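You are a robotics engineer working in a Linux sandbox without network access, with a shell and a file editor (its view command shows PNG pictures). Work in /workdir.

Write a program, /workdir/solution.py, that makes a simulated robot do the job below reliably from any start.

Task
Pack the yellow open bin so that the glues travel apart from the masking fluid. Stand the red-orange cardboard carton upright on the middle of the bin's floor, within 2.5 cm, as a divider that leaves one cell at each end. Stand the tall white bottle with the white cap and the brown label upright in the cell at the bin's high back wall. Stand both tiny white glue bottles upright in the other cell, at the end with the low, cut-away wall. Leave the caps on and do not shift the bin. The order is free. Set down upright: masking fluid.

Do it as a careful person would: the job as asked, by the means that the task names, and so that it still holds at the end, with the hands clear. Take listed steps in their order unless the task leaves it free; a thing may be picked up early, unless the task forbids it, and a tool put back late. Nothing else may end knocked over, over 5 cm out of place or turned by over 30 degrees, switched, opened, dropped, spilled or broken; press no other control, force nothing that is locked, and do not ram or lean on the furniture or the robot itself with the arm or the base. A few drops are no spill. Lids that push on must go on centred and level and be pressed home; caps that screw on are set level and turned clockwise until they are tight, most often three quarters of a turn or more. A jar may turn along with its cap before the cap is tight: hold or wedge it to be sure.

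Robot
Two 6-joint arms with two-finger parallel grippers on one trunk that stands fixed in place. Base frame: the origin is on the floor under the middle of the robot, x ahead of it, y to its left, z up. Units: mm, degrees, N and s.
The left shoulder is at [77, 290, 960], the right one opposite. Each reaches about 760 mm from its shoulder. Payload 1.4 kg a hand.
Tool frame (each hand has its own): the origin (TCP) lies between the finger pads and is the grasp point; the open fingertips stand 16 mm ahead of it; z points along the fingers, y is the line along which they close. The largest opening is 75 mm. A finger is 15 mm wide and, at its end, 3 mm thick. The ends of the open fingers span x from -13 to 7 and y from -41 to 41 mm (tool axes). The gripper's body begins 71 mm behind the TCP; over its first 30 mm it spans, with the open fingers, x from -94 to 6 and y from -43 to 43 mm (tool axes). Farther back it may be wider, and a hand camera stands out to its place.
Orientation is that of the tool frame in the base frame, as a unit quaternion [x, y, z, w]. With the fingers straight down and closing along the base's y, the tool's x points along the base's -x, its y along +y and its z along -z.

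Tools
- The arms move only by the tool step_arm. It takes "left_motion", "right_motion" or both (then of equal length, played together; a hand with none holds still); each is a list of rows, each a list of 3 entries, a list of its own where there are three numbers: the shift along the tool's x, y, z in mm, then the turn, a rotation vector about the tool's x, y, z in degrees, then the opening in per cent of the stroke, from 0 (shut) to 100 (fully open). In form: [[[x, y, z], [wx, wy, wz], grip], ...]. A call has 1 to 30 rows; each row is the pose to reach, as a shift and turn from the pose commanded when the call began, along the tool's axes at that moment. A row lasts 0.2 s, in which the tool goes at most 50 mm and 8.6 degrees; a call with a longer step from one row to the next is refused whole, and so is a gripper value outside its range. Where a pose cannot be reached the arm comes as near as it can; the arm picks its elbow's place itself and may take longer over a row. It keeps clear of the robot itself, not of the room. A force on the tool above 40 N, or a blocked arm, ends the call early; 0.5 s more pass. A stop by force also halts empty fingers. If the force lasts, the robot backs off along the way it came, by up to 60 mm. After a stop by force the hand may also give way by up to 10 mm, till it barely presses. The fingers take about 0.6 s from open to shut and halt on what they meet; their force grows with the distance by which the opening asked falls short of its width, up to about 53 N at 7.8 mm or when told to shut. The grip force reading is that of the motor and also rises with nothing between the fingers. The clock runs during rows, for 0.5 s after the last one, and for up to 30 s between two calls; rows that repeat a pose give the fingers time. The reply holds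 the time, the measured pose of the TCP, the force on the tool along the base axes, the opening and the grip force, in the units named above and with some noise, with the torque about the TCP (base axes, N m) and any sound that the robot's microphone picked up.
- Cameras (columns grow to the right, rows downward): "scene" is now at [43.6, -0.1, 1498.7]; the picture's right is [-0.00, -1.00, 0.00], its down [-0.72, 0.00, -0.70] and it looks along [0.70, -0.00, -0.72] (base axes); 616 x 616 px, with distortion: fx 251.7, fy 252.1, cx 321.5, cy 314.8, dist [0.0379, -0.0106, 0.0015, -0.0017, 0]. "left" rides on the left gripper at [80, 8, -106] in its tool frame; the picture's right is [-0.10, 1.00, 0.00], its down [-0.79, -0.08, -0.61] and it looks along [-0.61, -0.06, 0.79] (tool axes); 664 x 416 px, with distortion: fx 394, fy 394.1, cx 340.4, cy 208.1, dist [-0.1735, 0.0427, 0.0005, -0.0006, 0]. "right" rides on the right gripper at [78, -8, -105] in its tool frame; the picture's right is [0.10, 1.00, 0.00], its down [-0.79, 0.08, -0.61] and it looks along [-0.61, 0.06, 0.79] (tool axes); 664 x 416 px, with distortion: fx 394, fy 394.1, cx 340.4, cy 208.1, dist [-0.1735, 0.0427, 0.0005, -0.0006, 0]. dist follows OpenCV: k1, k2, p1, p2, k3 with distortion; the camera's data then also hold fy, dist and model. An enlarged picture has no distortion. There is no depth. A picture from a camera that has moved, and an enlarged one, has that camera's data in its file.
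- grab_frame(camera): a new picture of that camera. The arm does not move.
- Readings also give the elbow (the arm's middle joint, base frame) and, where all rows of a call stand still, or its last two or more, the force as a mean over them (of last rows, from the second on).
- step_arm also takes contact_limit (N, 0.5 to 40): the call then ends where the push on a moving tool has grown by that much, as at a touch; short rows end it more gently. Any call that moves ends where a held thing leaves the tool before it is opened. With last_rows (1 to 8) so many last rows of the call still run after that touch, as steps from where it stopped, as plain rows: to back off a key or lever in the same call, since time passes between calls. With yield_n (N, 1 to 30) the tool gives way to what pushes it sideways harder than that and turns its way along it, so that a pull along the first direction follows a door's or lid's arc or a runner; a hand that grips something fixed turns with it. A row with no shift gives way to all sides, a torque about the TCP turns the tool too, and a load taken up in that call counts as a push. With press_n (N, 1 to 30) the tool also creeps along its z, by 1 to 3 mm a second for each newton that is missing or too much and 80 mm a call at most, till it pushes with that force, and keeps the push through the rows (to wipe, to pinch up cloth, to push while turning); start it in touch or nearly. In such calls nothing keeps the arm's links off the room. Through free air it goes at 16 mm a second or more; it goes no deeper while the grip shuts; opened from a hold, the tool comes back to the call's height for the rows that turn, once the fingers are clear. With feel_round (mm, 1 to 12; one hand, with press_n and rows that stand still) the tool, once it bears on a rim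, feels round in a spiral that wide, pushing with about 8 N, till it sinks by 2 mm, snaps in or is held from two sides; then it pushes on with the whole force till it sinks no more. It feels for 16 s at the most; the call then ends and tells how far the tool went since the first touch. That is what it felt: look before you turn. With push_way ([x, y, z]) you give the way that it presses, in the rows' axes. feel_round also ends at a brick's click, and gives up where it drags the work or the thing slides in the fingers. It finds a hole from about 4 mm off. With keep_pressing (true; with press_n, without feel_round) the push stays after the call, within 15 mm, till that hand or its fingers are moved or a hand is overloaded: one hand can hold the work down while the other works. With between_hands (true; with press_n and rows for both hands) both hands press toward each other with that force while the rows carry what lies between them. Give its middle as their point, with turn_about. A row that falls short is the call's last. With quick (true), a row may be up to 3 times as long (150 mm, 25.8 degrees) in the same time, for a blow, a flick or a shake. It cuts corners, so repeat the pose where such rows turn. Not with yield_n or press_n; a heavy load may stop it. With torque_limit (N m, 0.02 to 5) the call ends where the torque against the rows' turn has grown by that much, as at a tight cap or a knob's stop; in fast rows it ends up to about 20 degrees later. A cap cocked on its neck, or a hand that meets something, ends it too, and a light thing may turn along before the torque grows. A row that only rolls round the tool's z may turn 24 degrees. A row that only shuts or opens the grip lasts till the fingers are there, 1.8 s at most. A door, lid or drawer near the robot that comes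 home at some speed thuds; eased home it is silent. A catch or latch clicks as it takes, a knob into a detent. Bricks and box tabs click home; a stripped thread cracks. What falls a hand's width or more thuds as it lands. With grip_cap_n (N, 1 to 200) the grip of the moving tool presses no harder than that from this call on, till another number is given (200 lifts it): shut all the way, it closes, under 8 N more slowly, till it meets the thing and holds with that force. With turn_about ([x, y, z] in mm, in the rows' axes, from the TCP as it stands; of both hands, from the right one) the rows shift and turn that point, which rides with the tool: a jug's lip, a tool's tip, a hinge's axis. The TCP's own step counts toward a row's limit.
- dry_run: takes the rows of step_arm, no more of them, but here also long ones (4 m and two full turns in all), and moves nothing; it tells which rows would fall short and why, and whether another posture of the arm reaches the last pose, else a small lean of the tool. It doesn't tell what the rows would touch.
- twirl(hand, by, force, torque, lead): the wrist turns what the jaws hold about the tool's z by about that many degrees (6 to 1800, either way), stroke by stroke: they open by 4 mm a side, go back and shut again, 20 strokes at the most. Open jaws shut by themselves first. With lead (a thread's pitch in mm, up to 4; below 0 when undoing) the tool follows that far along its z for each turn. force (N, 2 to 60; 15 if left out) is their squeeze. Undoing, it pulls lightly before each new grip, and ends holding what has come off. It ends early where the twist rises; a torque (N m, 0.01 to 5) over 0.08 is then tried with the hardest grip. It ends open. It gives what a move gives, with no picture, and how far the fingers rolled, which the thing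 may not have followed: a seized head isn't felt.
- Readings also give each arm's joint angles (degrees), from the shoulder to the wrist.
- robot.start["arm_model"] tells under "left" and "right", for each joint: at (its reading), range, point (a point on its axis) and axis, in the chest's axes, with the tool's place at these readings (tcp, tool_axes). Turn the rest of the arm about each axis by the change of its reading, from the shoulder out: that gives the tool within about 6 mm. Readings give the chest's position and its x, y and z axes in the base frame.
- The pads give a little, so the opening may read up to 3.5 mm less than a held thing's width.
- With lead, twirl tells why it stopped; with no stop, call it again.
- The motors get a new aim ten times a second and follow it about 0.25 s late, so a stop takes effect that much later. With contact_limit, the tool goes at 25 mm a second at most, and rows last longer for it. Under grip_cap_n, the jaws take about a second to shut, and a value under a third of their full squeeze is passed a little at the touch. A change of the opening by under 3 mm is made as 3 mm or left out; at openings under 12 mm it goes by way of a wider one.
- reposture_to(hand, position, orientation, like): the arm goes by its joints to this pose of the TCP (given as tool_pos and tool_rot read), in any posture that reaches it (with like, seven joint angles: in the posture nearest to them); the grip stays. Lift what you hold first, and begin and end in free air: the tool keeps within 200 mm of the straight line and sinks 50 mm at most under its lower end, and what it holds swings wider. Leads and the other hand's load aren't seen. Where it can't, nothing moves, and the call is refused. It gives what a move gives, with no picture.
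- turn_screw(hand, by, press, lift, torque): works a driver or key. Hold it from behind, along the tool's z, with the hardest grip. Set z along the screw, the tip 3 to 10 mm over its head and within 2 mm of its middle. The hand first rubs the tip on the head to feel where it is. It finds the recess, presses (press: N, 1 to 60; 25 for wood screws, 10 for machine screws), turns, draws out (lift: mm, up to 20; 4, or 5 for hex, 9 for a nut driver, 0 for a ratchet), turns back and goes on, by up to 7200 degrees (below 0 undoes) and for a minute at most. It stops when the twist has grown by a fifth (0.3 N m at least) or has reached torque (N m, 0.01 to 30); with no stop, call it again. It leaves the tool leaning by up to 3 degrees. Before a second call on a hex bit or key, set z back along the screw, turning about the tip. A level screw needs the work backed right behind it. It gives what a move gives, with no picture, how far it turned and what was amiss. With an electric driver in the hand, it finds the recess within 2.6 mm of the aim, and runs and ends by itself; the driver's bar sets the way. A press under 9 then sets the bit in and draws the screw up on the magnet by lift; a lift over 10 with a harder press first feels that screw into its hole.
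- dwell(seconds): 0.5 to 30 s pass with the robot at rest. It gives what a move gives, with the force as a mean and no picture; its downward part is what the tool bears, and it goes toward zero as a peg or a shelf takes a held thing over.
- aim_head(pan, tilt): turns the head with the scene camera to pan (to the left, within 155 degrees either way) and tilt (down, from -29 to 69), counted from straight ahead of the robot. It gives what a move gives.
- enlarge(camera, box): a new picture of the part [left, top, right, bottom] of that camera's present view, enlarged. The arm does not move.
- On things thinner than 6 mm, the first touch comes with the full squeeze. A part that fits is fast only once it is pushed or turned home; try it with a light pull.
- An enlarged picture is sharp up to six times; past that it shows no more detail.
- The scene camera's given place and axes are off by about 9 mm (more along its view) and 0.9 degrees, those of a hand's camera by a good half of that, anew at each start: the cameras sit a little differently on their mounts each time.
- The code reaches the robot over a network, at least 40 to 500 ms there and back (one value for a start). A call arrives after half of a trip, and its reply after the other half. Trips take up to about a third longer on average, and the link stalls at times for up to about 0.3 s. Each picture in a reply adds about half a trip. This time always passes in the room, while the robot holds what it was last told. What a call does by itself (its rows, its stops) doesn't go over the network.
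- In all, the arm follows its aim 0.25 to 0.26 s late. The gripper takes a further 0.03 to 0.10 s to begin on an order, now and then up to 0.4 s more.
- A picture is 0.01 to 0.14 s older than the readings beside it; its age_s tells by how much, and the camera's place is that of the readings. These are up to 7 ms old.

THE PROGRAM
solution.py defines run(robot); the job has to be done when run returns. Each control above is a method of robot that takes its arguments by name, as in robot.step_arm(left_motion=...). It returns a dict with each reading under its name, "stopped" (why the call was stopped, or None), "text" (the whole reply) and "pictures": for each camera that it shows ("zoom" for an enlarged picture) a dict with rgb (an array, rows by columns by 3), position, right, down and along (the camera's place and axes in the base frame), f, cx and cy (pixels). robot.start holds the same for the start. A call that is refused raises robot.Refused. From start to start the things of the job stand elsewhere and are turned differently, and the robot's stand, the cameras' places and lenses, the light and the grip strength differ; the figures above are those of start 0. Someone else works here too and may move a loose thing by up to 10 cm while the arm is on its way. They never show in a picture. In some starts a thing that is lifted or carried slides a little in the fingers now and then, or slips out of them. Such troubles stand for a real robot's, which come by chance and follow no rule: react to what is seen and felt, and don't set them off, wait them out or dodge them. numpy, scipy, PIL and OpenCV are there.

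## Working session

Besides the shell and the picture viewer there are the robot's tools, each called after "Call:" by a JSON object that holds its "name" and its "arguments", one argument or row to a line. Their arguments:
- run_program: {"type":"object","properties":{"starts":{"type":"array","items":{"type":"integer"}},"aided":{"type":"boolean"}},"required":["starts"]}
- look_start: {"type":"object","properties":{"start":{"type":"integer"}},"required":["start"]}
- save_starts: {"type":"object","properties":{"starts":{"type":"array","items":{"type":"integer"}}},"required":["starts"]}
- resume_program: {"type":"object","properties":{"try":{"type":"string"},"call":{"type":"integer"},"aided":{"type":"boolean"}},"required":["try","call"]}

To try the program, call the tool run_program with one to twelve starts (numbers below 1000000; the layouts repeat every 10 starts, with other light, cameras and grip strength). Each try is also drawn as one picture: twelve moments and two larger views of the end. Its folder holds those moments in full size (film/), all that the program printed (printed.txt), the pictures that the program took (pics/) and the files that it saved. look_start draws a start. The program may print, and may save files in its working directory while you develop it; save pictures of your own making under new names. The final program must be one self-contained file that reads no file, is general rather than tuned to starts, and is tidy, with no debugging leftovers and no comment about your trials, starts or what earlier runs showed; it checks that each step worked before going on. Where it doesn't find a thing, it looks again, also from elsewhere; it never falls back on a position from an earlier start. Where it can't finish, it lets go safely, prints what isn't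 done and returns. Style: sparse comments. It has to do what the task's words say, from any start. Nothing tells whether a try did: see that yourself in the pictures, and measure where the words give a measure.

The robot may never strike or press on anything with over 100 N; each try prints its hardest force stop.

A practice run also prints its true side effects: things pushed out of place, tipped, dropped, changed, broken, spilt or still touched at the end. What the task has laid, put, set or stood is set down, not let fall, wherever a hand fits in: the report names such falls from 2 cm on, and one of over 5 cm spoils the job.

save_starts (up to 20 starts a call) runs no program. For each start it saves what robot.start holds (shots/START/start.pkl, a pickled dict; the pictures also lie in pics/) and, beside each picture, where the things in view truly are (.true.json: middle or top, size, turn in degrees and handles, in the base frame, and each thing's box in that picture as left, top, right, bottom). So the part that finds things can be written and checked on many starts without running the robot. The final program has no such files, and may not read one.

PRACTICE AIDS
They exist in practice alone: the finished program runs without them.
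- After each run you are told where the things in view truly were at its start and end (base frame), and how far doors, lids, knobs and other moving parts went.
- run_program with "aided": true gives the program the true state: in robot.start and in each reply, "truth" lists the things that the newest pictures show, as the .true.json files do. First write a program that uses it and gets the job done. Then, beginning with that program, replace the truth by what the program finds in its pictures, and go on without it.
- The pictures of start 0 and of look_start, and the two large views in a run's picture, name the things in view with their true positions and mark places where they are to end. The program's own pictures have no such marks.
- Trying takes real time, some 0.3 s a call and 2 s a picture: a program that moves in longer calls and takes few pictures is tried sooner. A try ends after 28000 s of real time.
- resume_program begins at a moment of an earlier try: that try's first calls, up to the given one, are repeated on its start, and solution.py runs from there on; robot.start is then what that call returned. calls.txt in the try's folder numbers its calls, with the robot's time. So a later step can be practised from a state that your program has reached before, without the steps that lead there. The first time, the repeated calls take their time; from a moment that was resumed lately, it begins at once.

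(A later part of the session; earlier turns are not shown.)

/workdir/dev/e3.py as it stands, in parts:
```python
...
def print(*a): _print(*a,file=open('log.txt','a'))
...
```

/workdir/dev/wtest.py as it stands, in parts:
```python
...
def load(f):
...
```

```bash
cd /workdir; for s in 16 12; do echo == $s; awk '/INJECT cap/{f=1} f' runs/018_start$s/log.txt | grep -v -e '^option' -e '   slide' -e '^look' | cut -c1-230 | tail -42; done
```

```text
== 16
right 5 to [ 460.  -130.9  919. ] miss [-2.  -0.7 -0.1  0.2 -0.2 -0.2] F [ 3.6  2.  -1.2] w 75.1 None 476.7
right 3 to [ 459.9 -129.3  985.9] miss [-2.   1.  -3.3  0.   0.6  0.2] F [ 0.5  0.1 -2.3] w 75.1 None 478.3
right 3 to [ 436.4 -130.8 1030.5] miss [-0.64, -0.54, 0.52, -0.39, 0.25, -0.04] F [ 1.6 -0.4 -1.5] w 75.1 None 479.8
right 11 to [ 283.8 -421.1 1098. ] miss [ 4.3 -0.8 -1.2  0.2  0.4  0.3] F [-0.6  2.6 -2. ] w 75.1 None 482.9
bin [429.3  67.5 740. ] 90.44 0.76
recheck first glue [415.5 154.5 744. ] [0.0, -0.0, 0.0] 0.79 [0.83]
recheck second glue [433.8 127.4 744. ] [-0.01, -0.01, 0.0] 0.69 [1.0]
recheck carton [424.3  70.4 744. ] [-0.01, -0.01, 0.0] 0.66 [0.73]
recheck masking fluid [ 528.9 -107.8  740. ] [ 6.7 -0.9  0. ] 0.71 [1.0]
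right 9 to [ 381.5 -162.6 1028.1] miss [ 2.  -2.1 -1.9 -0.2  0.5 -0.5] F [ 0.  -0.4  3.3] w 75.1 None 489.4
right 5 to [ 404.4 -160.4  940.9] miss [-0.1 -0.1 -2.9 -0.3  0.9  0.1] F [-1.3 -0.3  2.5] w 75.1 None 491.4
sight [0.98, 0.39, 0.0] 0.75 [0.63]
PIC 69
right 4 to [ 465.9 -135.3  903.3] miss [-1.4 -1.5 -7.6 -0.2  0.4 -0.2] F [-0.7, -0.2, 0.7] w 75.1 None 495.6
right 1 to [ 468.  -132.4  908.7] miss [ 0.4  1.4 -2.1 -0.  -0.   0.1] F [ 1.1 -0.9 -1.3] w 75.1 None 496.8
sight [-0.86, -0.26, 0.0] 0.63 [0.64]
PIC 70
right 1 to [ 467.2 -134.2  913. ] miss [ 0.4 -0.1  2.3  0.2 -0.1 -0.2] F [ 0.8  0.9 -2.8] w 75.1 None 499.9
right 7 to [ 528.8 -108.7  877.1] miss [-0.09, -0.94, -0.69, -0.01, 0.22, -0.04] F [-5.3 -2.9  1.9] w 75.1 None 502.2
sight [-0.48, -0.17, 0.0] 0.76 [0.47]
PIC 71
right 2 to [ 531.9 -106.4  879.6] miss [ 1.5  0.4  2.1  0.1 -0.2 -0.2] F [-0.9, -0.8, 0.3] w 54.3 None 505.3
right 2 to [ 531.9 -106.2  879.7] miss [0.1, 0.2, 0.1, -0.03, 0.16, -0.01] F [0.5, -0.7, 0.5] w 54.3 None 506.6
right 6 to [ 534.  -105.6  882.7] miss [ 1.9  0.6  3.1  0.2 -0.4 -0.2] F [-1.3 -1.8 -3.3] w 54.3 None 508.7
right 4 to [553.7 -98.6 968.7] miss [18.2  7.1 51.8  3.1 -8.1 -0.1] F [ 2.4 -0.1 -1.2] w 0.0 stopped in row 4 (right hand): the held thing left the tool; the commanded pose is now the measured one 511.4
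TROUBLE the masking fluid is not in the fingers
right 2 to [553.9 -99.1 968.5] miss [0.2, -0.5, -0.2, -0.02, 0.09, 0.01] F [0.5, 0.1, -0.4] w 74.5 None 513.2
exit 0.0 [ 0.  0. 70.  0.  0.  0.]
right 5 to [ 487.2 -127.5  990.9] miss [-1.1  0.9  1.5  0.  -0.3  0.1] F [ 4.8  3.1 -0.7] w 74.5 None 515.2
right 3 to [ 487.2 -130.5 1058.4] miss [-1.  -2.  -1.1  0.1  0.   0.1] F [-0.7  1.  -3.4] w 74.5 None 516.7
right 2 to [ 465.1 -128.8 1065. ] miss [ 1.7 -0.3  5.5  0.1 -0.5  0.1] F [3.9 0.7 0.6] w 74.5 None 518.1
right 11 to [ 277.8 -420.3 1097.5] miss [-1.9 -0.2 -1.6 -0.2  1.   0.1] F [-1.5  3.6 -3.8] w 74.5 None 521.3
bin [429.4  67.5 740. ] 90.42 0.76
recheck first glue [415.5 154.5 744. ] [0.02, 0.0, 0.0] 0.79 [0.83]
recheck second glue [433.7 127.3 744. ] [-0.05, -0.03, 0.0] 0.69 [1.0]
recheck carton [424.3  70.4 744. ] [0.0, 0.01, 0.0] 0.65 [0.73]
search masking fluid [(0.72, [538.0, -104.0, 740.0]), (0.71, [538.0, -104.0, 740.0]), (0.41, [688.0, -145.0, 740.0])]
closer [(0.71, [538.0, -104.0, 740.0]), (0.72, [538.0, -104.0, 740.0]), (0.29, [687.0, -144.0, 740.0])]
PIC 72
PIC 73
PIC 74
cpu 95.28
== 12
recheck masking fluid [ 532. -153.  740.] [-0.81, -0.03, 0.0] 0.83 [0.79]
right 11 to [ 402.6 -232.3 1030.3] miss [1.4 2.8 1.3 0.2 1.  0.3] F [ 0.  -1.5  1.5] w 75.0 None 482.5
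right 5 to [ 423.2 -234.5  933.4] miss [-3.   0.7 -9.3  0.1  0.9 -0.1] F [-1.   0.1  1.9] w 75.0 None 484.4
right 1 to [ 422.2 -236.4  934.6] miss [-4.  -1.1 -8.1  0.   0.9 -0.1] F [ 1.8  2.  -1.3] w 75.0 None 485.7
right 1 to [ 427.5 -236.1  945.4] miss [ 1.5 -0.8  2.4 -0.1 -0.6  0.1] F [-1.9  0.8 -3.3] w 75.0 None 486.9
sight [-0.37, -0.24, 0.0] 0.87 [0.57]
PIC 69
right 4 to [ 479.4 -193.5  907.6] miss [ 0.3  0.7 -2.1  0.1  0.8  0.1] F [-6.  -2.1  1. ] w 75.0 None 490.1
sight [-0.63, -0.42, 0.0] 0.86 [0.63]
PIC 70
right 1 to [ 483.3 -194.1  912.7] miss [ 5.2  0.7  2.6  0.1 -1.  -0.2] F [ 3.7 -0.6 -0.5] w 75.0 None 492.4
right 1 to [ 479.1 -194.6  910.7] miss [0.87, 0.05, 0.7, -0.0, -0.39, -0.07] F [ 5.9  1.4 -2.3] w 75.0 None 493.6
right 6 to [ 529.4 -154.   875.4] miss [-2.3 -0.6 -1.6 -0.   0.7 -0.1] F [-4.5 -2.1  1.6] w 75.0 None 495.7
right 1 to [ 531.7 -152.3  877.3] miss [0.1 1.1 0.2 0.1 0.  0. ] F [-2.4 -1.8  2.4] w 75.0 None 496.8
sight [0.12, -0.01, 0.0] 0.83 [0.44]
PIC 71
right 2 to [ 532.4 -152.6  878.1] miss [0.21, -0.12, 0.39, -0.04, -0.15, -0.09] F [-0.1, -0.8, -0.4] w 54.3 None 499.2
right 2 to [ 532.3 -152.4  878.1] miss [-0.1, 0.2, 0.0, -0.07, -0.12, -0.08] F [0.9, 0.0, 0.5] w 54.6 None 500.6
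right 6 to [ 533.  -151.7  879.2] miss [0.8, 0.7, 1.0, 0.23, -0.36, 0.05] F [ 1.  -1.  -4.1] w 54.6 None 502.7
right 4 to [ 547.9 -146.4  951.2] miss [15.4  5.3 36.9  1.8 -6.6  0.8] F [0.1, -0.9, -0.3] w 26.7 stopped in row 4 (right hand): the held thing left the tool; the commanded pose is now the measured one 505.4
TROUBLE the masking fluid has slid down to its cap
right 3 to [ 548.6 -145.2  950.9] miss [ 0.   0.9  7.7  0.4 -0.8 -0. ] F [-1.6 -0.4  4.6] w 26.7 None 507.2
touch [3.4 3.1 3.9] 0.93 TRUE mid [-96.0, -138.0, 103.0] tilt 2 err [-5.5, 14.6, -2.9] ax [-0.1, -2.1]
right 2 to [ 548.6 -144.9  951.4] miss [0.0, 0.3, 0.5, 0.17, -0.18, 0.1] F [0.3, -0.3, 0.2] w 26.7 None 508.5
down [ 552.  -142.4  744.5] 1.17 TRUE mid [-96.0, -138.0, 103.0] tilt 2 err [-6.1, 14.9, -3.4] ax [0.0, -2.2]
right 2 to [ 548.5 -144.4  951.3] miss [-0.1, 0.5, -0.1, -0.08, 0.04, 0.06] F [0.6, -0.5, 0.9] w 74.7 None 509.8
exit 0.0 [ 0.  0. 70.  0.  0.  0.]
right 5 to [ 492.8 -187.6  975. ] miss [-0.5  1.1  2.1 -0.4 -0.3  0. ] F [ 1.9  1.5 -2.2] w 74.7 None 511.7
right 3 to [ 490.8 -190.2 1045.6] miss [-2.5 -1.4  2.8  0.2  0.1 -0.1] F [-0.2  0.7 -4.4] w 74.7 None 513.2
right 2 to [ 469.3 -187.8 1048.1] miss [ 1.2  0.9  5.2  0.3 -0.9  0.2] F [3.9 0.4 1.4] w 74.7 None 514.6
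right 12 to [ 280.6 -422.1 1096.2] miss [-0.1 -2.6 -2.4  0.2  0.6  0.4] F [-1.7  4.5 -4.9] w 74.7 None 517.9
bin [397.  -54.4 740. ] 90.25 0.73
recheck first glue [382.8   2.7 744. ] [-0.01, 0.02, 0.0] 0.67 [0.92]
recheck second glue [406.9  32.2 744. ] [-0.03, 0.03, 0.0] 0.7 [1.0]
recheck carton [393.7 -49.  744. ] [0.0, -0.01, 0.0] 0.69 [0.76]
recheck masking fluid [ 551.5 -141.5  740. ] [-0.5, 0.88, 0.0] 0.25 [0.87]
search masking fluid [(0.79, [533.0, -149.0, 740.0]), (0.31, [636.0, -208.0, 740.0]), (0.29, [653.0, -215.0, 740.0])]
closer [(0.79, [533.0, -149.0, 740.0]), (0.36, [638.0, -209.0, 740.0]), (0.31, [651.0, -214.0, 740.0])]
PIC 72
PIC 73
PIC 74
cpu 93.3
```

```bash
cd /workdir; cat dev/src/d_arm.py; cat dev/src/b_models.py
```

```text
# ---------------------------------------------------------------- robot

STROKE = 75.0
SIDES = {"left": 1, "right": -1}


class Trouble(Exception):
    pass


@contextlib.contextmanager
def reported():
    try:
        yield
    except Trouble as trouble:
        print(trouble)
        note("TROUBLE", trouble)  #dbg


class Chain:
    """The kinematics of one arm."""

    def __init__(self, start, side):
        model = start["arm_model"][side]
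        chest = Pose(start["chest position"], np.array(start["chest axes"], float).T)
        low, high = np.array(model["range"], float).T
        self.used = high > low
        self.low, self.high, self.zero = low[self.used], high[self.used], np.array(model["at"], float)[self.used]
        self.points = chest(model["point"])[self.used]
        self.axes = unit(np.array(model["axis"], float)[self.used] @ chest.rot.T)
        self.tool = chest @ Pose(model["tcp"], Rotation.from_matrix(np.array(model["tool_axes"], float).T).as_matrix())

    def forward(self, joints):
        """The tool's pose, its shift and turn for a degree of each joint, and the joints' places."""
        rots = Rotation.from_rotvec(self.axes * np.radians(joints - self.zero)[:, None]).as_matrix()
        link, points, axes = Pose(), [], []
        for point, axis, rot in zip(self.points, self.axes, rots):
            points.append(link(point))
            axes.append(link.rot @ axis)
            link = link @ Pose(point - rot @ point, rot)
        tool, points, axes = link @ self.tool, np.array(points), np.array(axes)
        return tool, np.c_[np.radians(np.cross(axes, tool.pos - points)), axes].T, points

    def solve(self, pose, joints):
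        """The joints that come nearest to the pose, and how many degrees they have to spare (below 0: out of reach)."""
        weights = np.array([1, 1, 1, 3.5, 3.5, 3.5])
        for _ in range(30):
            tool, slopes, _ = self.forward(joints)
            miss, slopes = weights * tool.delta(pose), weights[:, None] * slopes
            if np.linalg.norm(miss) < 0.3:
                return joints, min((joints - self.low).min(), (self.high - joints).min())
            step = np.linalg.solve(slopes.T @ slopes + 0.02 * np.eye(6), slopes.T @ miss)
            joints = np.clip(joints + step * min(1, 25 / np.abs(step).max()), self.low, self.high)
        return joints, -np.linalg.norm(miss)


class Hand:
    """An arm that learns from its camera how far its readings are off.

    errors holds an offset for each joint, then a shift and turn of the whole arm.
    """

    DOUBT = [0.5, 0.6, 0.4, 2.3, 1.7, 2.3, 8, 8, 5, 0.5, 0.5, 0.7]
    FRICTION = np.array([0.18, 0.7, 0.4, 0.2, 0.3, 0.28])
    COMPLIANCE = np.array([0.72, 0.72, 0.72, 5.7, 5.7, 5.7])  # degrees per N m
    DRIFT = [0.05, 0.08, 0.08, 0.25, 0.2, 0.35, 0.9, 0.9, 0.9, 0.1, 0.1, 0.1]

    def __init__(self, robot, side):
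        self.robot, self.side = robot, side
        self.chain = Chain(robot.start, side)
        self.errors, self.cov = np.zeros(12), covariance(self.DOUBT)
        self.opening, self.lag, self.load = STROKE, np.zeros(6), 0.0
        self.held = self.hold = self.halt = None
        self.read(robot.start)
        self.camera = self.reading.inv() @ View(robot.start["pictures"][side]).pose
        self.mount, self.tips = Pose(), []
        self.trail = []

    def read(self, reply):
        rot = Rotation.from_quat(reply[self.side + "_tool_rot"]).as_matrix()
        self.reading = Pose(reply[self.side + "_tool_pos"], rot)
        self.joints = np.array(reply[self.side + "_joint angles"], float)[self.chain.used]
        self.width = reply[self.side + "_width"]
        self.force = np.array(reply[self.side + "_contact_force"], float)  #dbg
        self.refresh()

    def refresh(self):
        self.pose = self.reading.changed(self.slopes(self.joints) @ self.errors)
        if self.held:
            self.held.pose = self.pose @ self.hold

    def hold_at(self, pose):
        self.hold = self.pose.inv() @ pose
        self.refresh()

    def slopes(self, joints):
        return np.c_[self.chain.forward(joints)[1], np.eye(6)]

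    def as_read(self, pose, joints):
        """What the arm reads when the tool is truly at the pose, its joints, and their degrees to spare."""
        joints, _ = self.chain.solve(pose, joints)
        reading = pose.changed(-self.slopes(joints) @ self.errors)
        return (reading, *self.chain.solve(reading, joints))

    def spare(self, poses):
        joints, least = self.chain.zero, np.inf
        for pose in poses:
            _, joints, spare = self.as_read(pose, joints)
            least = min(least, spare)
            if least < 0:
                break
        return least

    def body(self, pose=None, width=None, parts=hand_parts):
        kind = hand_kind(parts, round(self.width if width is None else width))
        return Thing(self.side, kind, pose or self.pose)

    def sag(self, joints, load):
        return self.COMPLIANCE * load * np.degrees(self.chain.forward(joints)[1][2]) / 1000

    def command(self, pose, joints, lag, load):
        """The aim that holds the soft arm at a pose against its friction and a load."""
        return self.chain.forward(joints + lag + self.sag(joints, load))[0] @ self.chain.forward(joints)[0].inv() @ pose

    def send(self, poses, lead=1.0, load=None, **options):
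        """One call through poses as the arm reads them, while the load that it bears goes to the given one."""
        start, joints, lag = self.reading, self.joints, self.lag
        aims = [self.halt or self.command(start, joints, lag, self.load)]
        loads = np.linspace(self.load, self.load if load is None else load, len(poses) + 1)[1:]
        for pose, self.load in zip(poses, loads):
            before, (joints, _) = joints, self.chain.solve(pose, joints)
            lag = lead * np.clip(lag + 2.5 * (joints - before), -self.FRICTION, self.FRICTION)
            aims += between(aims[-1], self.command(pose, joints, lag, self.load), 48, 8.2)
        steps = [aims[0].inv() @ aim for aim in aims[1:]]
        rows = [[step.pos.tolist(), turn_of(step.rot).tolist(), 100 * self.opening / STROKE] for step in steps]
        try:
            reply = self.robot.step_arm(**{self.side + "_motion": rows}, **options)
        except self.robot.Refused as refusal:
            raise Trouble(f"a move was refused: {refusal}")
        self.read(reply)
        self.halt = self.reading if reply["stopped"] else None
        miss = self.command(self.reading, self.joints, 0, self.load).delta(aims[-1])
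        self.lag = np.linalg.lstsq(self.chain.forward(self.joints)[1], miss, rcond=1e-3)[0] * (not reply["stopped"])
        if "contact_limit" not in options:
            # In free air, what goes beyond friction is a steady offset, which the next call makes up for.
            self.lag = np.clip(self.lag, -self.FRICTION, self.FRICTION)
        delta = start.delta(self.reading)
        self.cov += covariance(self.DRIFT) * min(1.5, 0.1 + np.linalg.norm(delta * [1, 1, 1, 3, 3, 3]) / 100)
        note(self.side, len(rows), "to", self.pose.pos, "miss", poses[-1].delta(self.reading), "F", self.force, "w", self.width, reply["stopped"], reply["clock"])  #dbg
        return reply["stopped"]

    def move(self, *poses, step=28.0, within=None):
        """Go through the poses; with within, correct until the tool is that near the last."""
        for _ in range(4):
            rows, joints = [self.reading], self.joints
            for pose in poses:
                reading, joints, _ = self.as_read(pose, joints)
                rows += between(rows[-1], reading, step, min(5.5, step / 4.5))
            rows[-1:] = between(rows[-2], rows[-1], step / 2, step / 9)
            for first in range(1, len(rows), 26):
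                stopped = self.send(rows[first:first + 26])
                if stopped:
                    raise Trouble(f"the {self.side} arm was stopped: {stopped}")
            poses = poses[-1:]
            miss = np.linalg.norm(self.pose.delta(poses[0]) * [1, 1, 1, 1.5, 1.5, 1.5])
            if within is None or miss < within:
                break
        if miss > 40 or within and miss > within + 6:
            raise Trouble(f"the {self.side} arm fell short of its aim")

    def press_toward(self, pose):
        """Creep toward a pose, by 60 mm at most, until something resists."""
        self.send(between(self.reading, self.as_read(pose, self.joints)[0], 3, 2)[:20], contact_limit=22)

    def set_opening(self, opening, **options):
        self.opening = opening
        self.send([self.reading] * 2, lead=0, **options)

    def close(self, squeeze):
        """Shut the fingers and wait until they have halted."""
        for _ in range(4):
            before = self.width
            self.set_opening(0, grip_cap_n=squeeze)
            if before - self.width < 1.5:
                return

    def bear(self, load):
        self.send([self.reading] * (2 + int(abs(load - self.load))), lead=0, load=load)

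    def snap(self):
        view = View(self.robot.grab_frame(camera=self.side)["pictures"][self.side])
        self.reading = view.pose @ self.camera.inv()
        self.refresh()
        if not self.held and len(self.tips) < 5:
            self.find_mount(view)
        return view

    def find_mount(self, view):
        """Where the camera sits on the hand, from the fingertips in its pictures."""
        view = copy.copy(view)
        view.pose, view.edge_maps = self.camera, {}
        view.blockers = [Thing("roots", Kind(Solid(*finger_parts(self.width, FINGER[2:]))), Pose())]
        self.tips.append((view, Thing("tips", Kind(Solid(*finger_parts(self.width, FINGER[:3])), dark, 1.5), Pose())))
        fit = align(self.tips, np.zeros(3), [4.5, 4.5, 4.5, 0.3, 0.3, 0.3])
        change = np.linalg.norm(fit.shift.inv().pos - self.mount.pos)
        self.cov[6:9, 6:9] += change ** 2 * np.eye(3)
        self.mount = fit.shift.inv()
        note("mount", self.mount.pos, fit.supports)  #dbg

    def aim(self, view, things):
        view.pose = self.pose @ self.mount @ self.camera
        view.blockers = [self.body(parts=jaw_parts), *things]

    def spread(self, cov=None):
        slopes = self.slopes(self.joints)
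        return slopes @ (self.cov if cov is None else cov) @ slopes.T

    def learn(self, shift, prior, posterior):
        """Take in a fit that shifted the tool; its prior may hold more doubt than the arm's own."""
        gain = self.cov @ self.slopes(self.joints).T @ np.linalg.inv(prior)
        self.errors += gain @ twist(shift, self.pose.pos)
        self.cov -= gain @ (prior - posterior) @ gain.T
        self.cov += 0.2 * covariance(self.DRIFT)
        self.refresh()


class Head:
    """The scene camera; correction brings what it sees to the table's level."""

    def __init__(self, robot):
        self.robot = robot
        self.correction = Pose()
        robot.aim_head(pan=0, tilt=55)
        self.whole = View(robot.grab_frame(camera="scene")["pictures"]["scene"])

    def zoom(self, point, half=70):
        middle = self.whole.project(self.correction.local(point))
        middle = np.clip(np.rint(middle), half, self.whole.size - 1 - half).astype(int)
        area = [*(middle - half).tolist(), *(middle + half).tolist()]
        view = View(self.robot.enlarge(camera="scene", box=area)["pictures"]["zoom"])
        view.pose = self.correction @ view.pose
        return view


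# ---------------------------------------------------------------- shapes (mm)

TABLE = 740.0
FLOOR = 4.0
RIM = 125.0
# Sections of a finger: z, the two ends in x, the thickness.
FINGER = [(15, -4.5, 7, 3), (-1, -19, 6, 6.5), (-26, -41, 6, 11.5), (-54, -94, 7, 25), (-71, -94, 7, 25)]


def bin_solid():
    """x runs toward the low wall; the walls lean out a little."""
    def part(corners, zs):
        return [(x + np.sign(x) * 4 * z / RIM, y + np.sign(y) * 2 * z / RIM, z) for x, y in corners for z in zs]

    def slab(xs, ys, zs):
        return part(itertools.product(xs, ys), zs)

    parts = [slab((-113.5, -110.5), (-69.5, 69.5), (0, RIM)), slab((110.5, 113.5), (-69.5, 69.5), (0, 70)),
             slab((-110.5, 110.5), (-69, 69), (0, FLOOR)), slab((-110.5, -102), (-66, 66), (105, 118))]
    for s in (1, -1):
        wall = [(-111, 72), (111, 72), (-113.5, 69.5), (113.5, 69.5), (-113.5, 69), (113.5, 69)]
        parts += [part([(x, s * y) for x, y in wall], (0, RIM)), slab((110.5, 113.5), (s * 69.5, s * 61.5), (0, RIM))]
    return Solid(*parts)


def finger_parts(width, levels):
    return [[(x, s * (width / 2 + y), z) for z, x0, x1, thick in pair for x in (x0, x1) for y in (0, thick)]
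            for s in (1, -1) for pair in zip(levels, levels[1:])]


def jaw_parts(width):
    return finger_parts(width, FINGER) + [box((-94, 7), (-43, 43), (-88, -62))]


def hand_parts(width):
    def drum(radius, z0, z1):
        return np.array(lathe([(radius, z0), (radius, z1)], 10)) - [44, 0, 0]

    return jaw_parts(width) + [box((-92, -70), (-18, 18), (-106, -86)), drum(29, -145, -86), drum(75, -260, -140),
                               box((-16, 80), (-13, 13), (-122, -111)), box((68, 102), (-23, 23), (-129, -97))]
```

```bash
cd /workdir/dev; cat > t22.py <<'E'
import pickle, sys
for run in sys.argv[1:]:
    f=open(f'../runs/{run}/rec.pkl','rb'); pickle.load(f); i=0; print('==',run)
    prev=75
    while True:
        try: name,kw,out=pickle.load(f)
        except EOFError: break
        i+=1
        if name=='step_arm' and 'right_motion' in kw:
            w=out['right_width']
            if kw['right_motion'][-1][2]==0 and (w<58):
                if n<5: print(i,out['clock'],len(kw['right_motion']),kw.get('grip_cap_n'),'w',w,'ff',out['right_finger_force'],out['right_tool_pos'],out['stopped'] and out['stopped'][:50])
                n+=1
            else: n=0
E
python t22.py 018_start16 018_start12 018_start3 | cut -c1-170
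```

```text
== 018_start16
234 381.3 2 45 w 41.6 ff 0.0 [535.2, -116.4, 941.8] None
235 382.6 2 45 w 28.9 ff 41.9 [535.5, -116.9, 942.2] None
236 384.0 2 45 w 28.9 ff 41.7 [535.8, -117.9, 942.1] None
237 386.1 6 None w 28.9 ff 40.9 [536.9, -118.9, 943.8] None
238 387.9 4 None w 28.9 ff 41.6 [536.3, -119.6, 979.3] None
262 426.0 2 45 w 54.3 ff 43.2 [536.1, -116.2, 879.7] None
263 427.3 2 45 w 54.3 ff 43.3 [536.2, -116.5, 879.5] None
264 429.5 6 None w 54.3 ff 42.7 [537.0, -117.1, 880.9] None
265 431.2 4 None w 53.7 ff 39.3 [535.8, -117.3, 917.4] None
268 436.2 8 None w 54.3 ff 42.7 [531.2, -120.5, 1064.0] None
308 505.3 2 45 w 54.3 ff 43.0 [540.7, -118.2, 882.9] None
309 506.6 2 45 w 54.3 ff 42.6 [540.8, -118.0, 883.0] None
310 508.7 6 None w 54.3 ff 43.0 [542.7, -117.4, 886.1] None
311 511.4 4 None w 0.0 ff 0.6 [560.0, -110.7, 972.9] stopped in row 4 (right hand): the held thing left
== 018_start12
234 381.7 2 45 w 41.1 ff 0.1 [523.6, -152.4, 923.3] None
235 383.0 2 45 w 29.1 ff 45.6 [523.5, -152.0, 923.4] None
236 384.3 2 45 w 29.1 ff 44.7 [523.5, -151.8, 923.2] None
237 386.4 6 None w 29.1 ff 45.4 [523.9, -150.7, 924.5] None
238 388.1 4 None w 29.1 ff 45.0 [523.7, -149.6, 958.8] None
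260 421.8 2 45 w 55.2 ff 46.4 [528.0, -152.0, 863.2] None
261 423.1 2 45 w 55.2 ff 47.2 [528.0, -152.2, 863.2] None
262 425.2 6 None w 55.2 ff 46.8 [528.9, -151.5, 864.1] None
263 426.9 4 None w 55.2 ff 46.5 [526.9, -150.9, 896.0] None
266 431.7 8 None w 55.2 ff 46.8 [528.7, -151.1, 1038.0] None
308 499.2 2 45 w 54.3 ff 33.3 [529.3, -146.0, 864.6] None
309 500.6 2 45 w 54.6 ff 46.4 [529.2, -145.8, 864.6] None
310 502.7 6 None w 54.6 ff 45.9 [530.0, -145.1, 865.6] None
311 505.4 4 None w 26.7 ff 45.3 [546.1, -139.5, 936.3] stopped in row 4 (right hand): the held thing left
312 507.2 3 None w 26.7 ff 44.6 [547.0, -138.3, 935.9] None
== 018_start3
235 376.8 2 45 w 42.5 ff 0.1 [573.4, -56.3, 932.5] None
236 378.0 2 45 w 29.2 ff 40.7 [573.5, -56.8, 932.6] None
237 379.3 2 45 w 29.0 ff 40.6 [573.4, -56.8, 932.6] None
238 381.3 6 None w 29.0 ff 40.2 [574.0, -56.8, 934.2] None
239 383.0 4 None w 29.0 ff 40.8 [576.3, -56.0, 968.4] None
263 418.4 2 45 w 55.4 ff 40.6 [584.3, -51.1, 876.3] None
264 419.6 2 45 w 55.3 ff 40.7 [584.4, -50.9, 876.4] None
265 421.7 6 None w 55.3 ff 41.2 [586.0, -51.6, 878.7] None
266 423.4 4 None w 55.3 ff 40.8 [588.7, -49.8, 912.0] None
269 427.8 8 None w 55.1 ff 39.9 [591.7, -49.2, 1056.3] None
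313 496.3 2 45 w 55.1 ff 41.4 [577.9, -53.9, 871.2] None
314 497.6 2 45 w 55.1 ff 41.5 [578.0, -54.0, 871.1] None
315 499.6 6 None w 55.1 ff 41.4 [579.0, -53.9, 872.7] None
316 501.4 4 None w 55.1 ff 42.0 [580.5, -53.3, 905.9] None
319 506.7 8 None w 55.1 ff 41.7 [580.4, -54.7, 1050.7] None
```

Call:
{"name": "run_program", "arguments": {
  "starts": [42,43,44,45,46,47]
}}

```text
start 42: the program ran to its end; ended at 218 s after 177 calls; force stops 0; side effects: none; picture: runs/019_start42/film.png
truly, at the start (base frame, mm): putty carton middle [403.0, -349.0, 802.0], turned -119.0 degrees; parts bin top [390.0, -50.0, 744.0], turned 180.0 degrees; masking fluid bottle middle [516.0, -155.0, 842.0], turned -90.0 degrees; glue bottle middle [358.0, 124.0, 762.0], turned -90.0 degrees; glue bottle middle [384.0, 184.0, 762.0], turned -90.0 degrees; lid middle [516.0, -155.0, 930.0], turned -90.0 degrees; parts bin middle [390.0, -50.0, 802.0], turned 180.0 degrees; lid middle [358.0, 124.0, 784.0], turned -90.0 degrees; lid middle [384.0, 184.0, 784.0], turned -90.0 degrees; cordless drill middle [625.0, -201.0, 870.0], turned -123.0 degrees; drill trigger middle [637.0, -183.0, 888.0], slid to -0.0 (shut 0.0, open 8.0); cool button middle [473.0, 94.0, 770.0], slid to -0.0 (shut 0.0, open 3.0); preheat button middle [476.0, 118.0, 770.0], slid to -0.0 (shut 0.0, open 3.0); print button middle [478.0, 142.0, 770.0], slid to -0.0 (shut 0.0, open 3.0); hex driver middle [435.0, 264.0, 750.0], turned 54.0 degrees; drill chuck middle [678.0, -118.0, 927.0], turned to -0.0 degrees (shut 0.0, open 360.0)
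truly, at the end (base frame, mm): putty carton middle [390.0, -43.0, 806.0], turned -90.0 degrees; parts bin top [390.0, -50.0, 744.0], turned 180.0 degrees; masking fluid bottle middle [395.0, -112.0, 846.0], turned -47.0 degrees; glue bottle middle [380.0, 36.0, 766.0], turned 172.0 degrees; glue bottle middle [400.0, 6.0, 766.0], turned -172.0 degrees; truck body shell middle [450.0, 567.0, 892.0], turned -90.0 degrees; left rear truck wheel middle [354.0, 419.0, 793.0], turned to 0.0 degrees (shut 0.0, open 360.0); battery pack middle [428.0, 560.0, 834.0], turned -90.0 degrees; lid middle [395.0, -112.0, 934.0], turned -47.0 degrees; truck power switch middle [507.0, 538.0, 837.0], turned to -12.0 degrees (shut -12.0, open 12.0); long nose pliers middle [376.0, 483.0, 744.0], turned -90.0 degrees; model truck middle [450.0, 591.0, 834.0], turned -90.0 degrees; right rear truck wheel middle [546.0, 419.0, 793.0], turned to 0.0 degrees (shut 0.0, open 360.0); fine paint brush middle [492.0, 436.0, 743.0], turned -120.0 degrees; print head middle [597.0, 181.0, 1011.0], slid to -0.0 (shut -90.0, open 30.0); hex driver middle [435.0, 264.0, 750.0], turned 54.0 degrees
truly, parts that move: drill trigger slides from 0 (shut) to 8 (open) mm: -0 at the start, -0 to -0 on the way, -0 at the end; cool button slides from 0 (shut) to 3 (open) mm: -0 at the start, -0 to -0 on the way, -0 at the end; preheat button slides from 0 (shut) to 3 (open) mm: -0 at the start, -0 to -0 on the way, -0 at the end; print button slides from 0 (shut) to 3 (open) mm: -0 at the start, -0 to -0 on the way, -0 at the end; drill chuck turns from 0 (shut) to 360 (open) degrees: -0 at the start, -0 to -0 on the way, -0 at the end; left rear truck wheel turns from 0 (shut) to 360 (open) degrees: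 0 at the start, 0 to 0 on the way, 0 at the end; long nose pliers handle turns from -4 (shut) to 24 (open) degrees: 0 at the start, 0 to 0 on the way, 0 at the end; right rear truck wheel turns from 0 (shut) to 360 (open) degrees: 0 at the start, 0 to 0 on the way, 0 at the end
the bin is packed

start 43: the program ran to its end; ended at 243 s after 190 calls; force stops 0; side effects: none; picture: runs/019_start43/film.png
truly, at the start (base frame, mm): putty carton middle [496.0, -180.0, 802.0], turned 17.0 degrees; parts bin top [432.0, 76.0, 744.0], turned -180.0 degrees; masking fluid bottle middle [566.0, -55.0, 842.0], turned -90.0 degrees; glue bottle middle [408.0, 224.0, 762.0], turned -90.0 degrees; glue bottle middle [434.0, 284.0, 762.0], turned -90.0 degrees; lid middle [408.0, 224.0, 784.0], turned -90.0 degrees; lid middle [434.0, 284.0, 784.0], turned -90.0 degrees; parts bin middle [432.0, 76.0, 802.0], turned -180.0 degrees; cool button middle [523.0, 194.0, 770.0], slid to -0.0 (shut 0.0, open 3.0); preheat button middle [526.0, 218.0, 770.0], slid to -0.0 (shut 0.0, open 3.0); print button middle [528.0, 242.0, 770.0], slid to -0.0 (shut 0.0, open 3.0); hex driver middle [485.0, 364.0, 750.0], turned 54.0 degrees; lid middle [566.0, -55.0, 930.0], turned -90.0 degrees; print head middle [647.0, 281.0, 1011.0], slid to -0.0 (shut -90.0, open 30.0); needle file middle [571.0, 58.0, 745.0], turned 96.0 degrees; left rear truck wheel middle [404.0, 519.0, 793.0], turned to 0.0 degrees (shut 0.0, open 360.0)
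truly, at the end (base frame, mm): putty carton middle [431.0, 80.0, 806.0], turned 0.0 degrees; masking fluid bottle middle [434.0, 12.0, 846.0], turned -31.0 degrees; glue bottle middle [419.0, 162.0, 766.0], turned 90.0 degrees; glue bottle middle [441.0, 132.0, 766.0], turned -172.0 degrees; left rear truck wheel middle [404.0, 519.0, 793.0], turned to 0.0 degrees (shut 0.0, open 360.0); print head middle [647.0, 281.0, 1011.0], slid to -0.0 (shut -90.0, open 30.0); truck body shell middle [500.0, 667.0, 892.0], turned -90.0 degrees; hex driver middle [485.0, 364.0, 750.0], turned 54.0 degrees; long nose pliers middle [426.0, 583.0, 744.0], turned -90.0 degrees; lid middle [419.0, 162.0, 788.0], turned 90.0 degrees; battery pack middle [478.0, 660.0, 834.0], turned -90.0 degrees; printer gantry middle [707.0, 342.0, 1022.0], slid to -0.0 (shut -158.0, open 60.0); light bar switch middle [562.0, 404.0, 765.0], turned to 12.0 degrees (shut -12.0, open 12.0); filament tube middle [706.0, 296.0, 1077.0]; print button middle [528.0, 242.0, 770.0], slid to -0.0 (shut 0.0, open 3.0); head cable middle [708.0, 283.0, 1080.0]
truly, parts that move: cool button slides from 0 (shut) to 3 (open) mm: -0 at the start, -0 to -0 on the way, -0 at the end; preheat button slides from 0 (shut) to 3 (open) mm: -0 at the start, -0 to -0 on the way, -0 at the end; print button slides from 0 (shut) to 3 (open) mm: -0 at the start, -0 to -0 on the way, -0 at the end; print head slides from -90 (shut) to 30 (open) mm: -0 at the start, -0 to -0 on the way, -0 at the end; left rear truck wheel turns from 0 (shut) to 360 (open) degrees: 0 at the start, 0 to 0 on the way, 0 at the end; light bar switch turns from -12 (shut) to 12 (open) degrees: 12 at the start, 12 to 12 on the way, 12 at the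 end; truck power switch turns from -12 (shut) to 12 (open) degrees: -12 at the start, -12 to -12 on the way, -12 at the end; print bed slides from -30 (shut) to 110 (open) mm: 0 at the start, 0 to 0 on the way, 0 at the end
the bin is packed

start 44: the program ran to its end; ended at 259 s after 210 calls; force stops 0; side effects: none; picture: runs/019_start44/film.png
truly, at the start (base frame, mm): putty carton middle [517.0, -239.0, 802.0], turned -105.0 degrees; parts bin top [440.0, 0.0, 744.0], turned 180.0 degrees; masking fluid bottle middle [559.0, -123.0, 842.0], turned -2.0 degrees; glue bottle middle [408.0, 174.0, 762.0], turned -90.0 degrees; glue bottle middle [434.0, 234.0, 762.0], turned -90.0 degrees; lid middle [408.0, 174.0, 784.0], turned -90.0 degrees; lid middle [434.0, 234.0, 784.0], turned -90.0 degrees; hex driver middle [485.0, 314.0, 750.0], turned 54.0 degrees; print button middle [528.0, 192.0, 770.0], slid to -0.0 (shut 0.0, open 3.0); preheat button middle [526.0, 168.0, 770.0], slid to -0.0 (shut 0.0, open 3.0); cool button middle [523.0, 144.0, 770.0], slid to -0.0 (shut 0.0, open 3.0); printer power switch middle [535.0, 106.0, 765.0], turned to 12.0 degrees (shut -12.0, open 12.0); parts bin middle [440.0, 0.0, 802.0], turned 180.0 degrees; print head middle [647.0, 231.0, 1011.0], slid to -0.0 (shut -90.0, open 30.0); left rear truck wheel middle [404.0, 469.0, 793.0], turned to 0.0 degrees (shut 0.0, open 360.0); pleated test print middle [688.0, 212.0, 913.0], turned -89.0 degrees
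truly, at the end (base frame, mm): putty carton middle [439.0, 5.0, 806.0], turned -179.0 degrees; masking fluid bottle middle [445.0, -63.0, 846.0], turned 66.0 degrees; glue bottle middle [429.0, 87.0, 766.0], turned 172.0 degrees; glue bottle middle [447.0, 57.0, 766.0], turned -168.0 degrees; left rear truck wheel middle [404.0, 469.0, 793.0], turned to 0.0 degrees (shut 0.0, open 360.0); truck body shell middle [500.0, 617.0, 892.0], turned -90.0 degrees; battery pack middle [478.0, 610.0, 834.0], turned -90.0 degrees; long nose pliers middle [426.0, 533.0, 744.0], turned -90.0 degrees; hex driver middle [485.0, 314.0, 750.0], turned 54.0 degrees; truck power switch middle [557.0, 588.0, 837.0], turned to -12.0 degrees (shut -12.0, open 12.0); print head middle [647.0, 231.0, 1011.0], slid to -0.0 (shut -90.0, open 30.0); lid middle [445.0, -63.0, 934.0], turned 66.0 degrees; model truck middle [500.0, 641.0, 834.0], turned -90.0 degrees; light bar switch middle [562.0, 354.0, 765.0], turned to 12.0 degrees (shut -12.0, open 12.0); right rear truck wheel middle [596.0, 469.0, 793.0], turned to 0.0 degrees (shut 0.0, open 360.0)
truly, parts that move: print button slides from 0 (shut) to 3 (open) mm: -0 at the start, -0 to -0 on the way, -0 at the end; preheat button slides from 0 (shut) to 3 (open) mm: -0 at the start, -0 to -0 on the way, -0 at the end; cool button slides from 0 (shut) to 3 (open) mm: -0 at the start, -0 to -0 on the way, -0 at the end; printer power switch turns from -12 (shut) to 12 (open) degrees: 12 at the start, 12 to 12 on the way, 12 at the end; print head slides from -90 (shut) to 30 (open) mm: -0 at the start, -0 to -0 on the way, -0 at the end; left rear truck wheel turns from 0 (shut) to 360 (open) degrees: 0 at the start, 0 to 0 on the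 way, 0 at the end; right rear truck wheel turns from 0 (shut) to 360 (open) degrees: 0 at the start, 0 to 0 on the way, 0 at the end; truck power switch turns from -12 (shut) to 12 (open) degrees: -12 at the start, -12 to -12 on the way, -12 at the end
the carton has slid down to its cap
the carton is not in the fingers
the bin is packed

start 45: the program ran to its end; ended at 266 s after 213 calls; force stops 0; side effects: none; picture: runs/019_start45/film.png
truly, at the start (base frame, mm): putty carton middle [489.0, -226.0, 802.0], turned -1.0 degrees; parts bin top [476.0, -4.0, 744.0], turned -178.0 degrees; masking fluid bottle middle [606.0, -214.0, 842.0], turned 156.0 degrees; glue bottle middle [458.0, 174.0, 762.0], turned -90.0 degrees; lid middle [458.0, 174.0, 784.0], turned -90.0 degrees; parts bin middle [476.0, -4.0, 802.0], turned -178.0 degrees; cool button middle [573.0, 144.0, 770.0], slid to -0.0 (shut 0.0, open 3.0); preheat button middle [576.0, 168.0, 770.0], slid to -0.0 (shut 0.0, open 3.0); lid middle [606.0, -214.0, 930.0], turned 156.0 degrees; print button middle [578.0, 192.0, 770.0], slid to -0.0 (shut 0.0, open 3.0); hex driver middle [535.0, 314.0, 750.0], turned 54.0 degrees
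truly, at the end (base frame, mm): putty carton middle [473.0, 1.0, 806.0], turned 3.0 degrees; masking fluid bottle middle [484.0, -68.0, 846.0], turned -136.0 degrees; glue bottle middle [460.0, 82.0, 766.0], turned 179.0 degrees; glue bottle middle [484.0, 52.0, 766.0], turned -165.0 degrees; left rear truck wheel middle [454.0, 469.0, 793.0], turned to 0.0 degrees (shut 0.0, open 360.0); truck body shell middle [550.0, 617.0, 892.0], turned -90.0 degrees; battery pack middle [528.0, 610.0, 834.0], turned -90.0 degrees; long nose pliers middle [476.0, 533.0, 744.0], turned -90.0 degrees; lid middle [484.0, -68.0, 934.0], turned -136.0 degrees; hex driver middle [535.0, 314.0, 750.0], turned 54.0 degrees; truck power switch middle [607.0, 588.0, 837.0], turned to -12.0 degrees (shut -12.0, open 12.0)
truly, parts that move: cool button slides from 0 (shut) to 3 (open) mm: -0 at the start, -0 to -0 on the way, -0 at the end; preheat button slides from 0 (shut) to 3 (open) mm: -0 at the start, -0 to -0 on the way, -0 at the end; print button slides from 0 (shut) to 3 (open) mm: -0 at the start, -0 to -0 on the way, -0 at the end; left rear truck wheel turns from 0 (shut) to 360 (open) degrees: 0 at the start, 0 to 0 on the way, 0 at the end; truck power switch turns from -12 (shut) to 12 (open) degrees: -12 at the start, -12 to -12 on the way, -12 at the end; print head slides from -90 (shut) to 30 (open) mm: -0 at the start, -0 to -0 on the way, -0 at the end; light bar switch turns from -12 (shut) to 12 (open) degrees: 12 at the start, 12 to 12 on the way, 12 at the end; print bed slides from -30 (shut) to 110 (open) mm: 0 at the start, 0 to 0 on the way, 0 at the end
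the right arm fell short of its aim
the masking fluid is not in the fingers
the bin is packed

start 46: the program ran to its end; ended at 231 s after 180 calls; force stops 0; side effects: none; picture: runs/019_start46/film.png
truly, at the start (base frame, mm): putty carton middle [459.0, -228.0, 802.0], turned -4.0 degrees; parts bin top [440.0, 50.0, 744.0], turned 180.0 degrees; masking fluid bottle middle [532.0, -123.0, 842.0], turned 176.0 degrees; glue bottle middle [408.0, 224.0, 762.0], turned -90.0 degrees; glue bottle middle [434.0, 284.0, 762.0], turned -90.0 degrees; lid middle [408.0, 224.0, 784.0], turned -90.0 degrees; lid middle [434.0, 284.0, 784.0], turned -90.0 degrees; cool button middle [523.0, 194.0, 770.0], slid to -0.0 (shut 0.0, open 3.0); parts bin middle [440.0, 50.0, 802.0], turned 180.0 degrees; preheat button middle [526.0, 218.0, 770.0], slid to -0.0 (shut 0.0, open 3.0); print button middle [528.0, 242.0, 770.0], slid to -0.0 (shut 0.0, open 3.0); hex driver middle [485.0, 364.0, 750.0], turned 54.0 degrees; printer power switch middle [535.0, 156.0, 765.0], turned to 12.0 degrees (shut -12.0, open 12.0); print head middle [647.0, 281.0, 1011.0], slid to -0.0 (shut -90.0, open 30.0); left rear truck wheel middle [404.0, 519.0, 793.0], turned to 0.0 degrees (shut 0.0, open 360.0); needle file middle [571.0, 58.0, 745.0], turned 96.0 degrees
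truly, at the end (base frame, mm): putty carton middle [437.0, 54.0, 806.0], turned 0.0 degrees; masking fluid bottle middle [443.0, -12.0, 846.0], turned -116.0 degrees; glue bottle middle [429.0, 136.0, 766.0], turned 170.0 degrees; glue bottle middle [449.0, 104.0, 766.0], turned -169.0 degrees; left rear truck wheel middle [404.0, 519.0, 793.0], turned to 0.0 degrees (shut 0.0, open 360.0); truck body shell middle [500.0, 667.0, 892.0], turned -90.0 degrees; battery pack middle [478.0, 660.0, 834.0], turned -90.0 degrees; long nose pliers middle [426.0, 583.0, 744.0], turned -90.0 degrees; hex driver middle [485.0, 364.0, 750.0], turned 54.0 degrees; print head middle [647.0, 281.0, 1011.0], slid to -0.0 (shut -90.0, open 30.0); truck power switch middle [557.0, 638.0, 837.0], turned to -12.0 degrees (shut -12.0, open 12.0); light bar switch middle [562.0, 404.0, 765.0], turned to 12.0 degrees (shut -12.0, open 12.0); printer gantry middle [707.0, 342.0, 1022.0], slid to -0.0 (shut -158.0, open 60.0)
truly, parts that move: cool button slides from 0 (shut) to 3 (open) mm: -0 at the start, -0 to -0 on the way, -0 at the end; preheat button slides from 0 (shut) to 3 (open) mm: -0 at the start, -0 to -0 on the way, -0 at the end; print button slides from 0 (shut) to 3 (open) mm: -0 at the start, -0 to -0 on the way, -0 at the end; printer power switch turns from -12 (shut) to 12 (open) degrees: 12 at the start, 12 to 12 on the way, 12 at the end; print head slides from -90 (shut) to 30 (open) mm: -0 at the start, -0 to -0 on the way, -0 at the end; left rear truck wheel turns from 0 (shut) to 360 (open) degrees: 0 at the start, 0 to 0 on the way, 0 at the end; long nose pliers handle turns from -4 (shut) to 24 (open) degrees: 0 at the start, 0 to 0 on the way, 0 at the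 end; printer gantry slides from -158 (shut) to 60 (open) mm: -0 at the start, -0 to -0 on the way, -0 at the end
the bin is packed

start 47: the program ran to its end; ended at 217 s after 175 calls; force stops 0; side effects: none; picture: runs/019_start47/film.png
truly, at the start (base frame, mm): putty carton middle [470.0, -345.0, 802.0], turned 110.0 degrees; parts bin top [440.0, -50.0, 744.0], turned 180.0 degrees; masking fluid bottle middle [550.0, -215.0, 842.0], turned 95.0 degrees; glue bottle middle [408.0, 124.0, 762.0], turned -90.0 degrees; glue bottle middle [434.0, 184.0, 762.0], turned -90.0 degrees; lid middle [408.0, 124.0, 784.0], turned -90.0 degrees; lid middle [434.0, 184.0, 784.0], turned -90.0 degrees; parts bin middle [440.0, -50.0, 802.0], turned 180.0 degrees; lid middle [550.0, -215.0, 930.0], turned 95.0 degrees; cool button middle [523.0, 94.0, 770.0], slid to -0.0 (shut 0.0, open 3.0); preheat button middle [526.0, 118.0, 770.0], slid to -0.0 (shut 0.0, open 3.0); hex driver middle [485.0, 264.0, 750.0], turned 54.0 degrees; print button middle [528.0, 142.0, 770.0], slid to -0.0 (shut 0.0, open 3.0); printer power switch middle [535.0, 56.0, 765.0], turned to 12.0 degrees (shut -12.0, open 12.0); print head middle [647.0, 181.0, 1011.0], slid to -0.0 (shut -90.0, open 30.0); left rear truck wheel middle [404.0, 419.0, 793.0], turned to 0.0 degrees (shut 0.0, open 360.0)
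truly, at the end (base frame, mm): putty carton middle [441.0, -44.0, 806.0], turned 90.0 degrees; masking fluid bottle middle [445.0, -114.0, 846.0], turned 164.0 degrees; glue bottle middle [430.0, 37.0, 766.0], turned 172.0 degrees; glue bottle middle [451.0, 4.0, 766.0], turned -172.0 degrees; left rear truck wheel middle [404.0, 419.0, 793.0], turned to 0.0 degrees (shut 0.0, open 360.0); truck body shell middle [500.0, 567.0, 892.0], turned -90.0 degrees; battery pack middle [478.0, 560.0, 834.0], turned -90.0 degrees; lid middle [445.0, -114.0, 934.0], turned 164.0 degrees; long nose pliers middle [426.0, 483.0, 744.0], turned -90.0 degrees; truck power switch middle [557.0, 538.0, 837.0], turned to -12.0 degrees (shut -12.0, open 12.0); model truck middle [500.0, 591.0, 834.0], turned -90.0 degrees; hex driver middle [485.0, 264.0, 750.0], turned 54.0 degrees
truly, parts that move: cool button slides from 0 (shut) to 3 (open) mm: -0 at the start, -0 to -0 on the way, -0 at the end; preheat button slides from 0 (shut) to 3 (open) mm: -0 at the start, -0 to -0 on the way, -0 at the end; print button slides from 0 (shut) to 3 (open) mm: -0 at the start, -0 to -0 on the way, -0 at the end; printer power switch turns from -12 (shut) to 12 (open) degrees: 12 at the start, 12 to 12 on the way, 12 at the end; print head slides from -90 (shut) to 30 (open) mm: -0 at the start, -0 to -0 on the way, -0 at the end; left rear truck wheel turns from 0 (shut) to 360 (open) degrees: 0 at the start, 0 to 0 on the way, 0 at the end; right rear truck wheel turns from 0 (shut) to 360 (open) degrees: 0 at the start, 0 to 0 on the way, 0 at the end; truck power switch turns from -12 (shut) to 12 (open) degrees: -12 at the start, -12 to -12 on the way, -12 at the end
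the bin is packed
```

```bash
cd /workdir/runs; head -c 1500 019_start44/calls.txt; echo; grep -n -i -e stop -e left.the 019_start44/calls.txt 019_start45/calls.txt | cut -c1-300; ls 019_start44/pics | wc -l
```

```text
1 1.6 s step_arm
2 3.8 s step_arm
3 5.5 s step_arm
4 6.9 s step_arm
5 8.1 s aim_head
6 8.2 s grab_frame
7 12.9 s enlarge
8 13.7 s enlarge
9 13.9 s enlarge
10 14.0 s enlarge
11 14.2 s enlarge
12 15.8 s enlarge
13 16.1 s enlarge
14 16.2 s enlarge
15 17.8 s enlarge
16 19.6 s enlarge
17 19.9 s enlarge
18 20.0 s enlarge
19 21.2 s enlarge
20 21.4 s enlarge
21 21.6 s enlarge
22 26.5 s step_arm
23 26.6 s grab_frame
24 31.5 s step_arm
25 33.3 s step_arm
26 33.4 s grab_frame
27 36.4 s step_arm
28 36.5 s grab_frame
29 40.9 s step_arm
30 41.7 s step_arm
31 42.5 s step_arm
32 43.3 s step_arm
33 43.4 s grab_frame
34 46.5 s step_arm
35 47.5 s step_arm
36 48.6 s step_arm
37 50.0 s step_arm
38 50.1 s grab_frame
39 52.8 s step_arm
40 52.9 s grab_frame
41 59.0 s step_arm
42 59.2 s grab_frame
43 61.1 s step_arm
44 61.2 s grab_frame
45 64.3 s step_arm
46 64.4 s grab_frame
47 67.1 s step_arm
48 68.1 s step_arm
49 69.1 s step_arm
50 70.6 s step_arm
51 72.0 s step_arm
52 74.3 s step_arm
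53 77.3 s step_arm
54 77.4 s enlarge
55 77.6 s enlarge
56 77.8 s enlarge
57 78.0 s enlarge
58 78.1 s enlarge
59 80.5 s step_arm
60 82.3 s step_arm
61 82.4 s grab_frame
62 85.6 s step_arm
63 86.4 s step_arm
64 86.5 s grab_frame
65 88.9 s step_arm
66 89.0 s grab_frame
67 90.9 s step_arm
68 91.9 s step_arm
69 93.0 s step_arm
70 94.4 s step_arm
71 94.5 s grab_frame
72 97.0 s step_arm
73 97.1 s grab_frame
74 103.1 s step_arm
75 103.2 s grab_frame
76 105.3 s step_arm
77 106.2 s step_arm
78 106.4 s grab_frame
79 109.5 s ste
200
```

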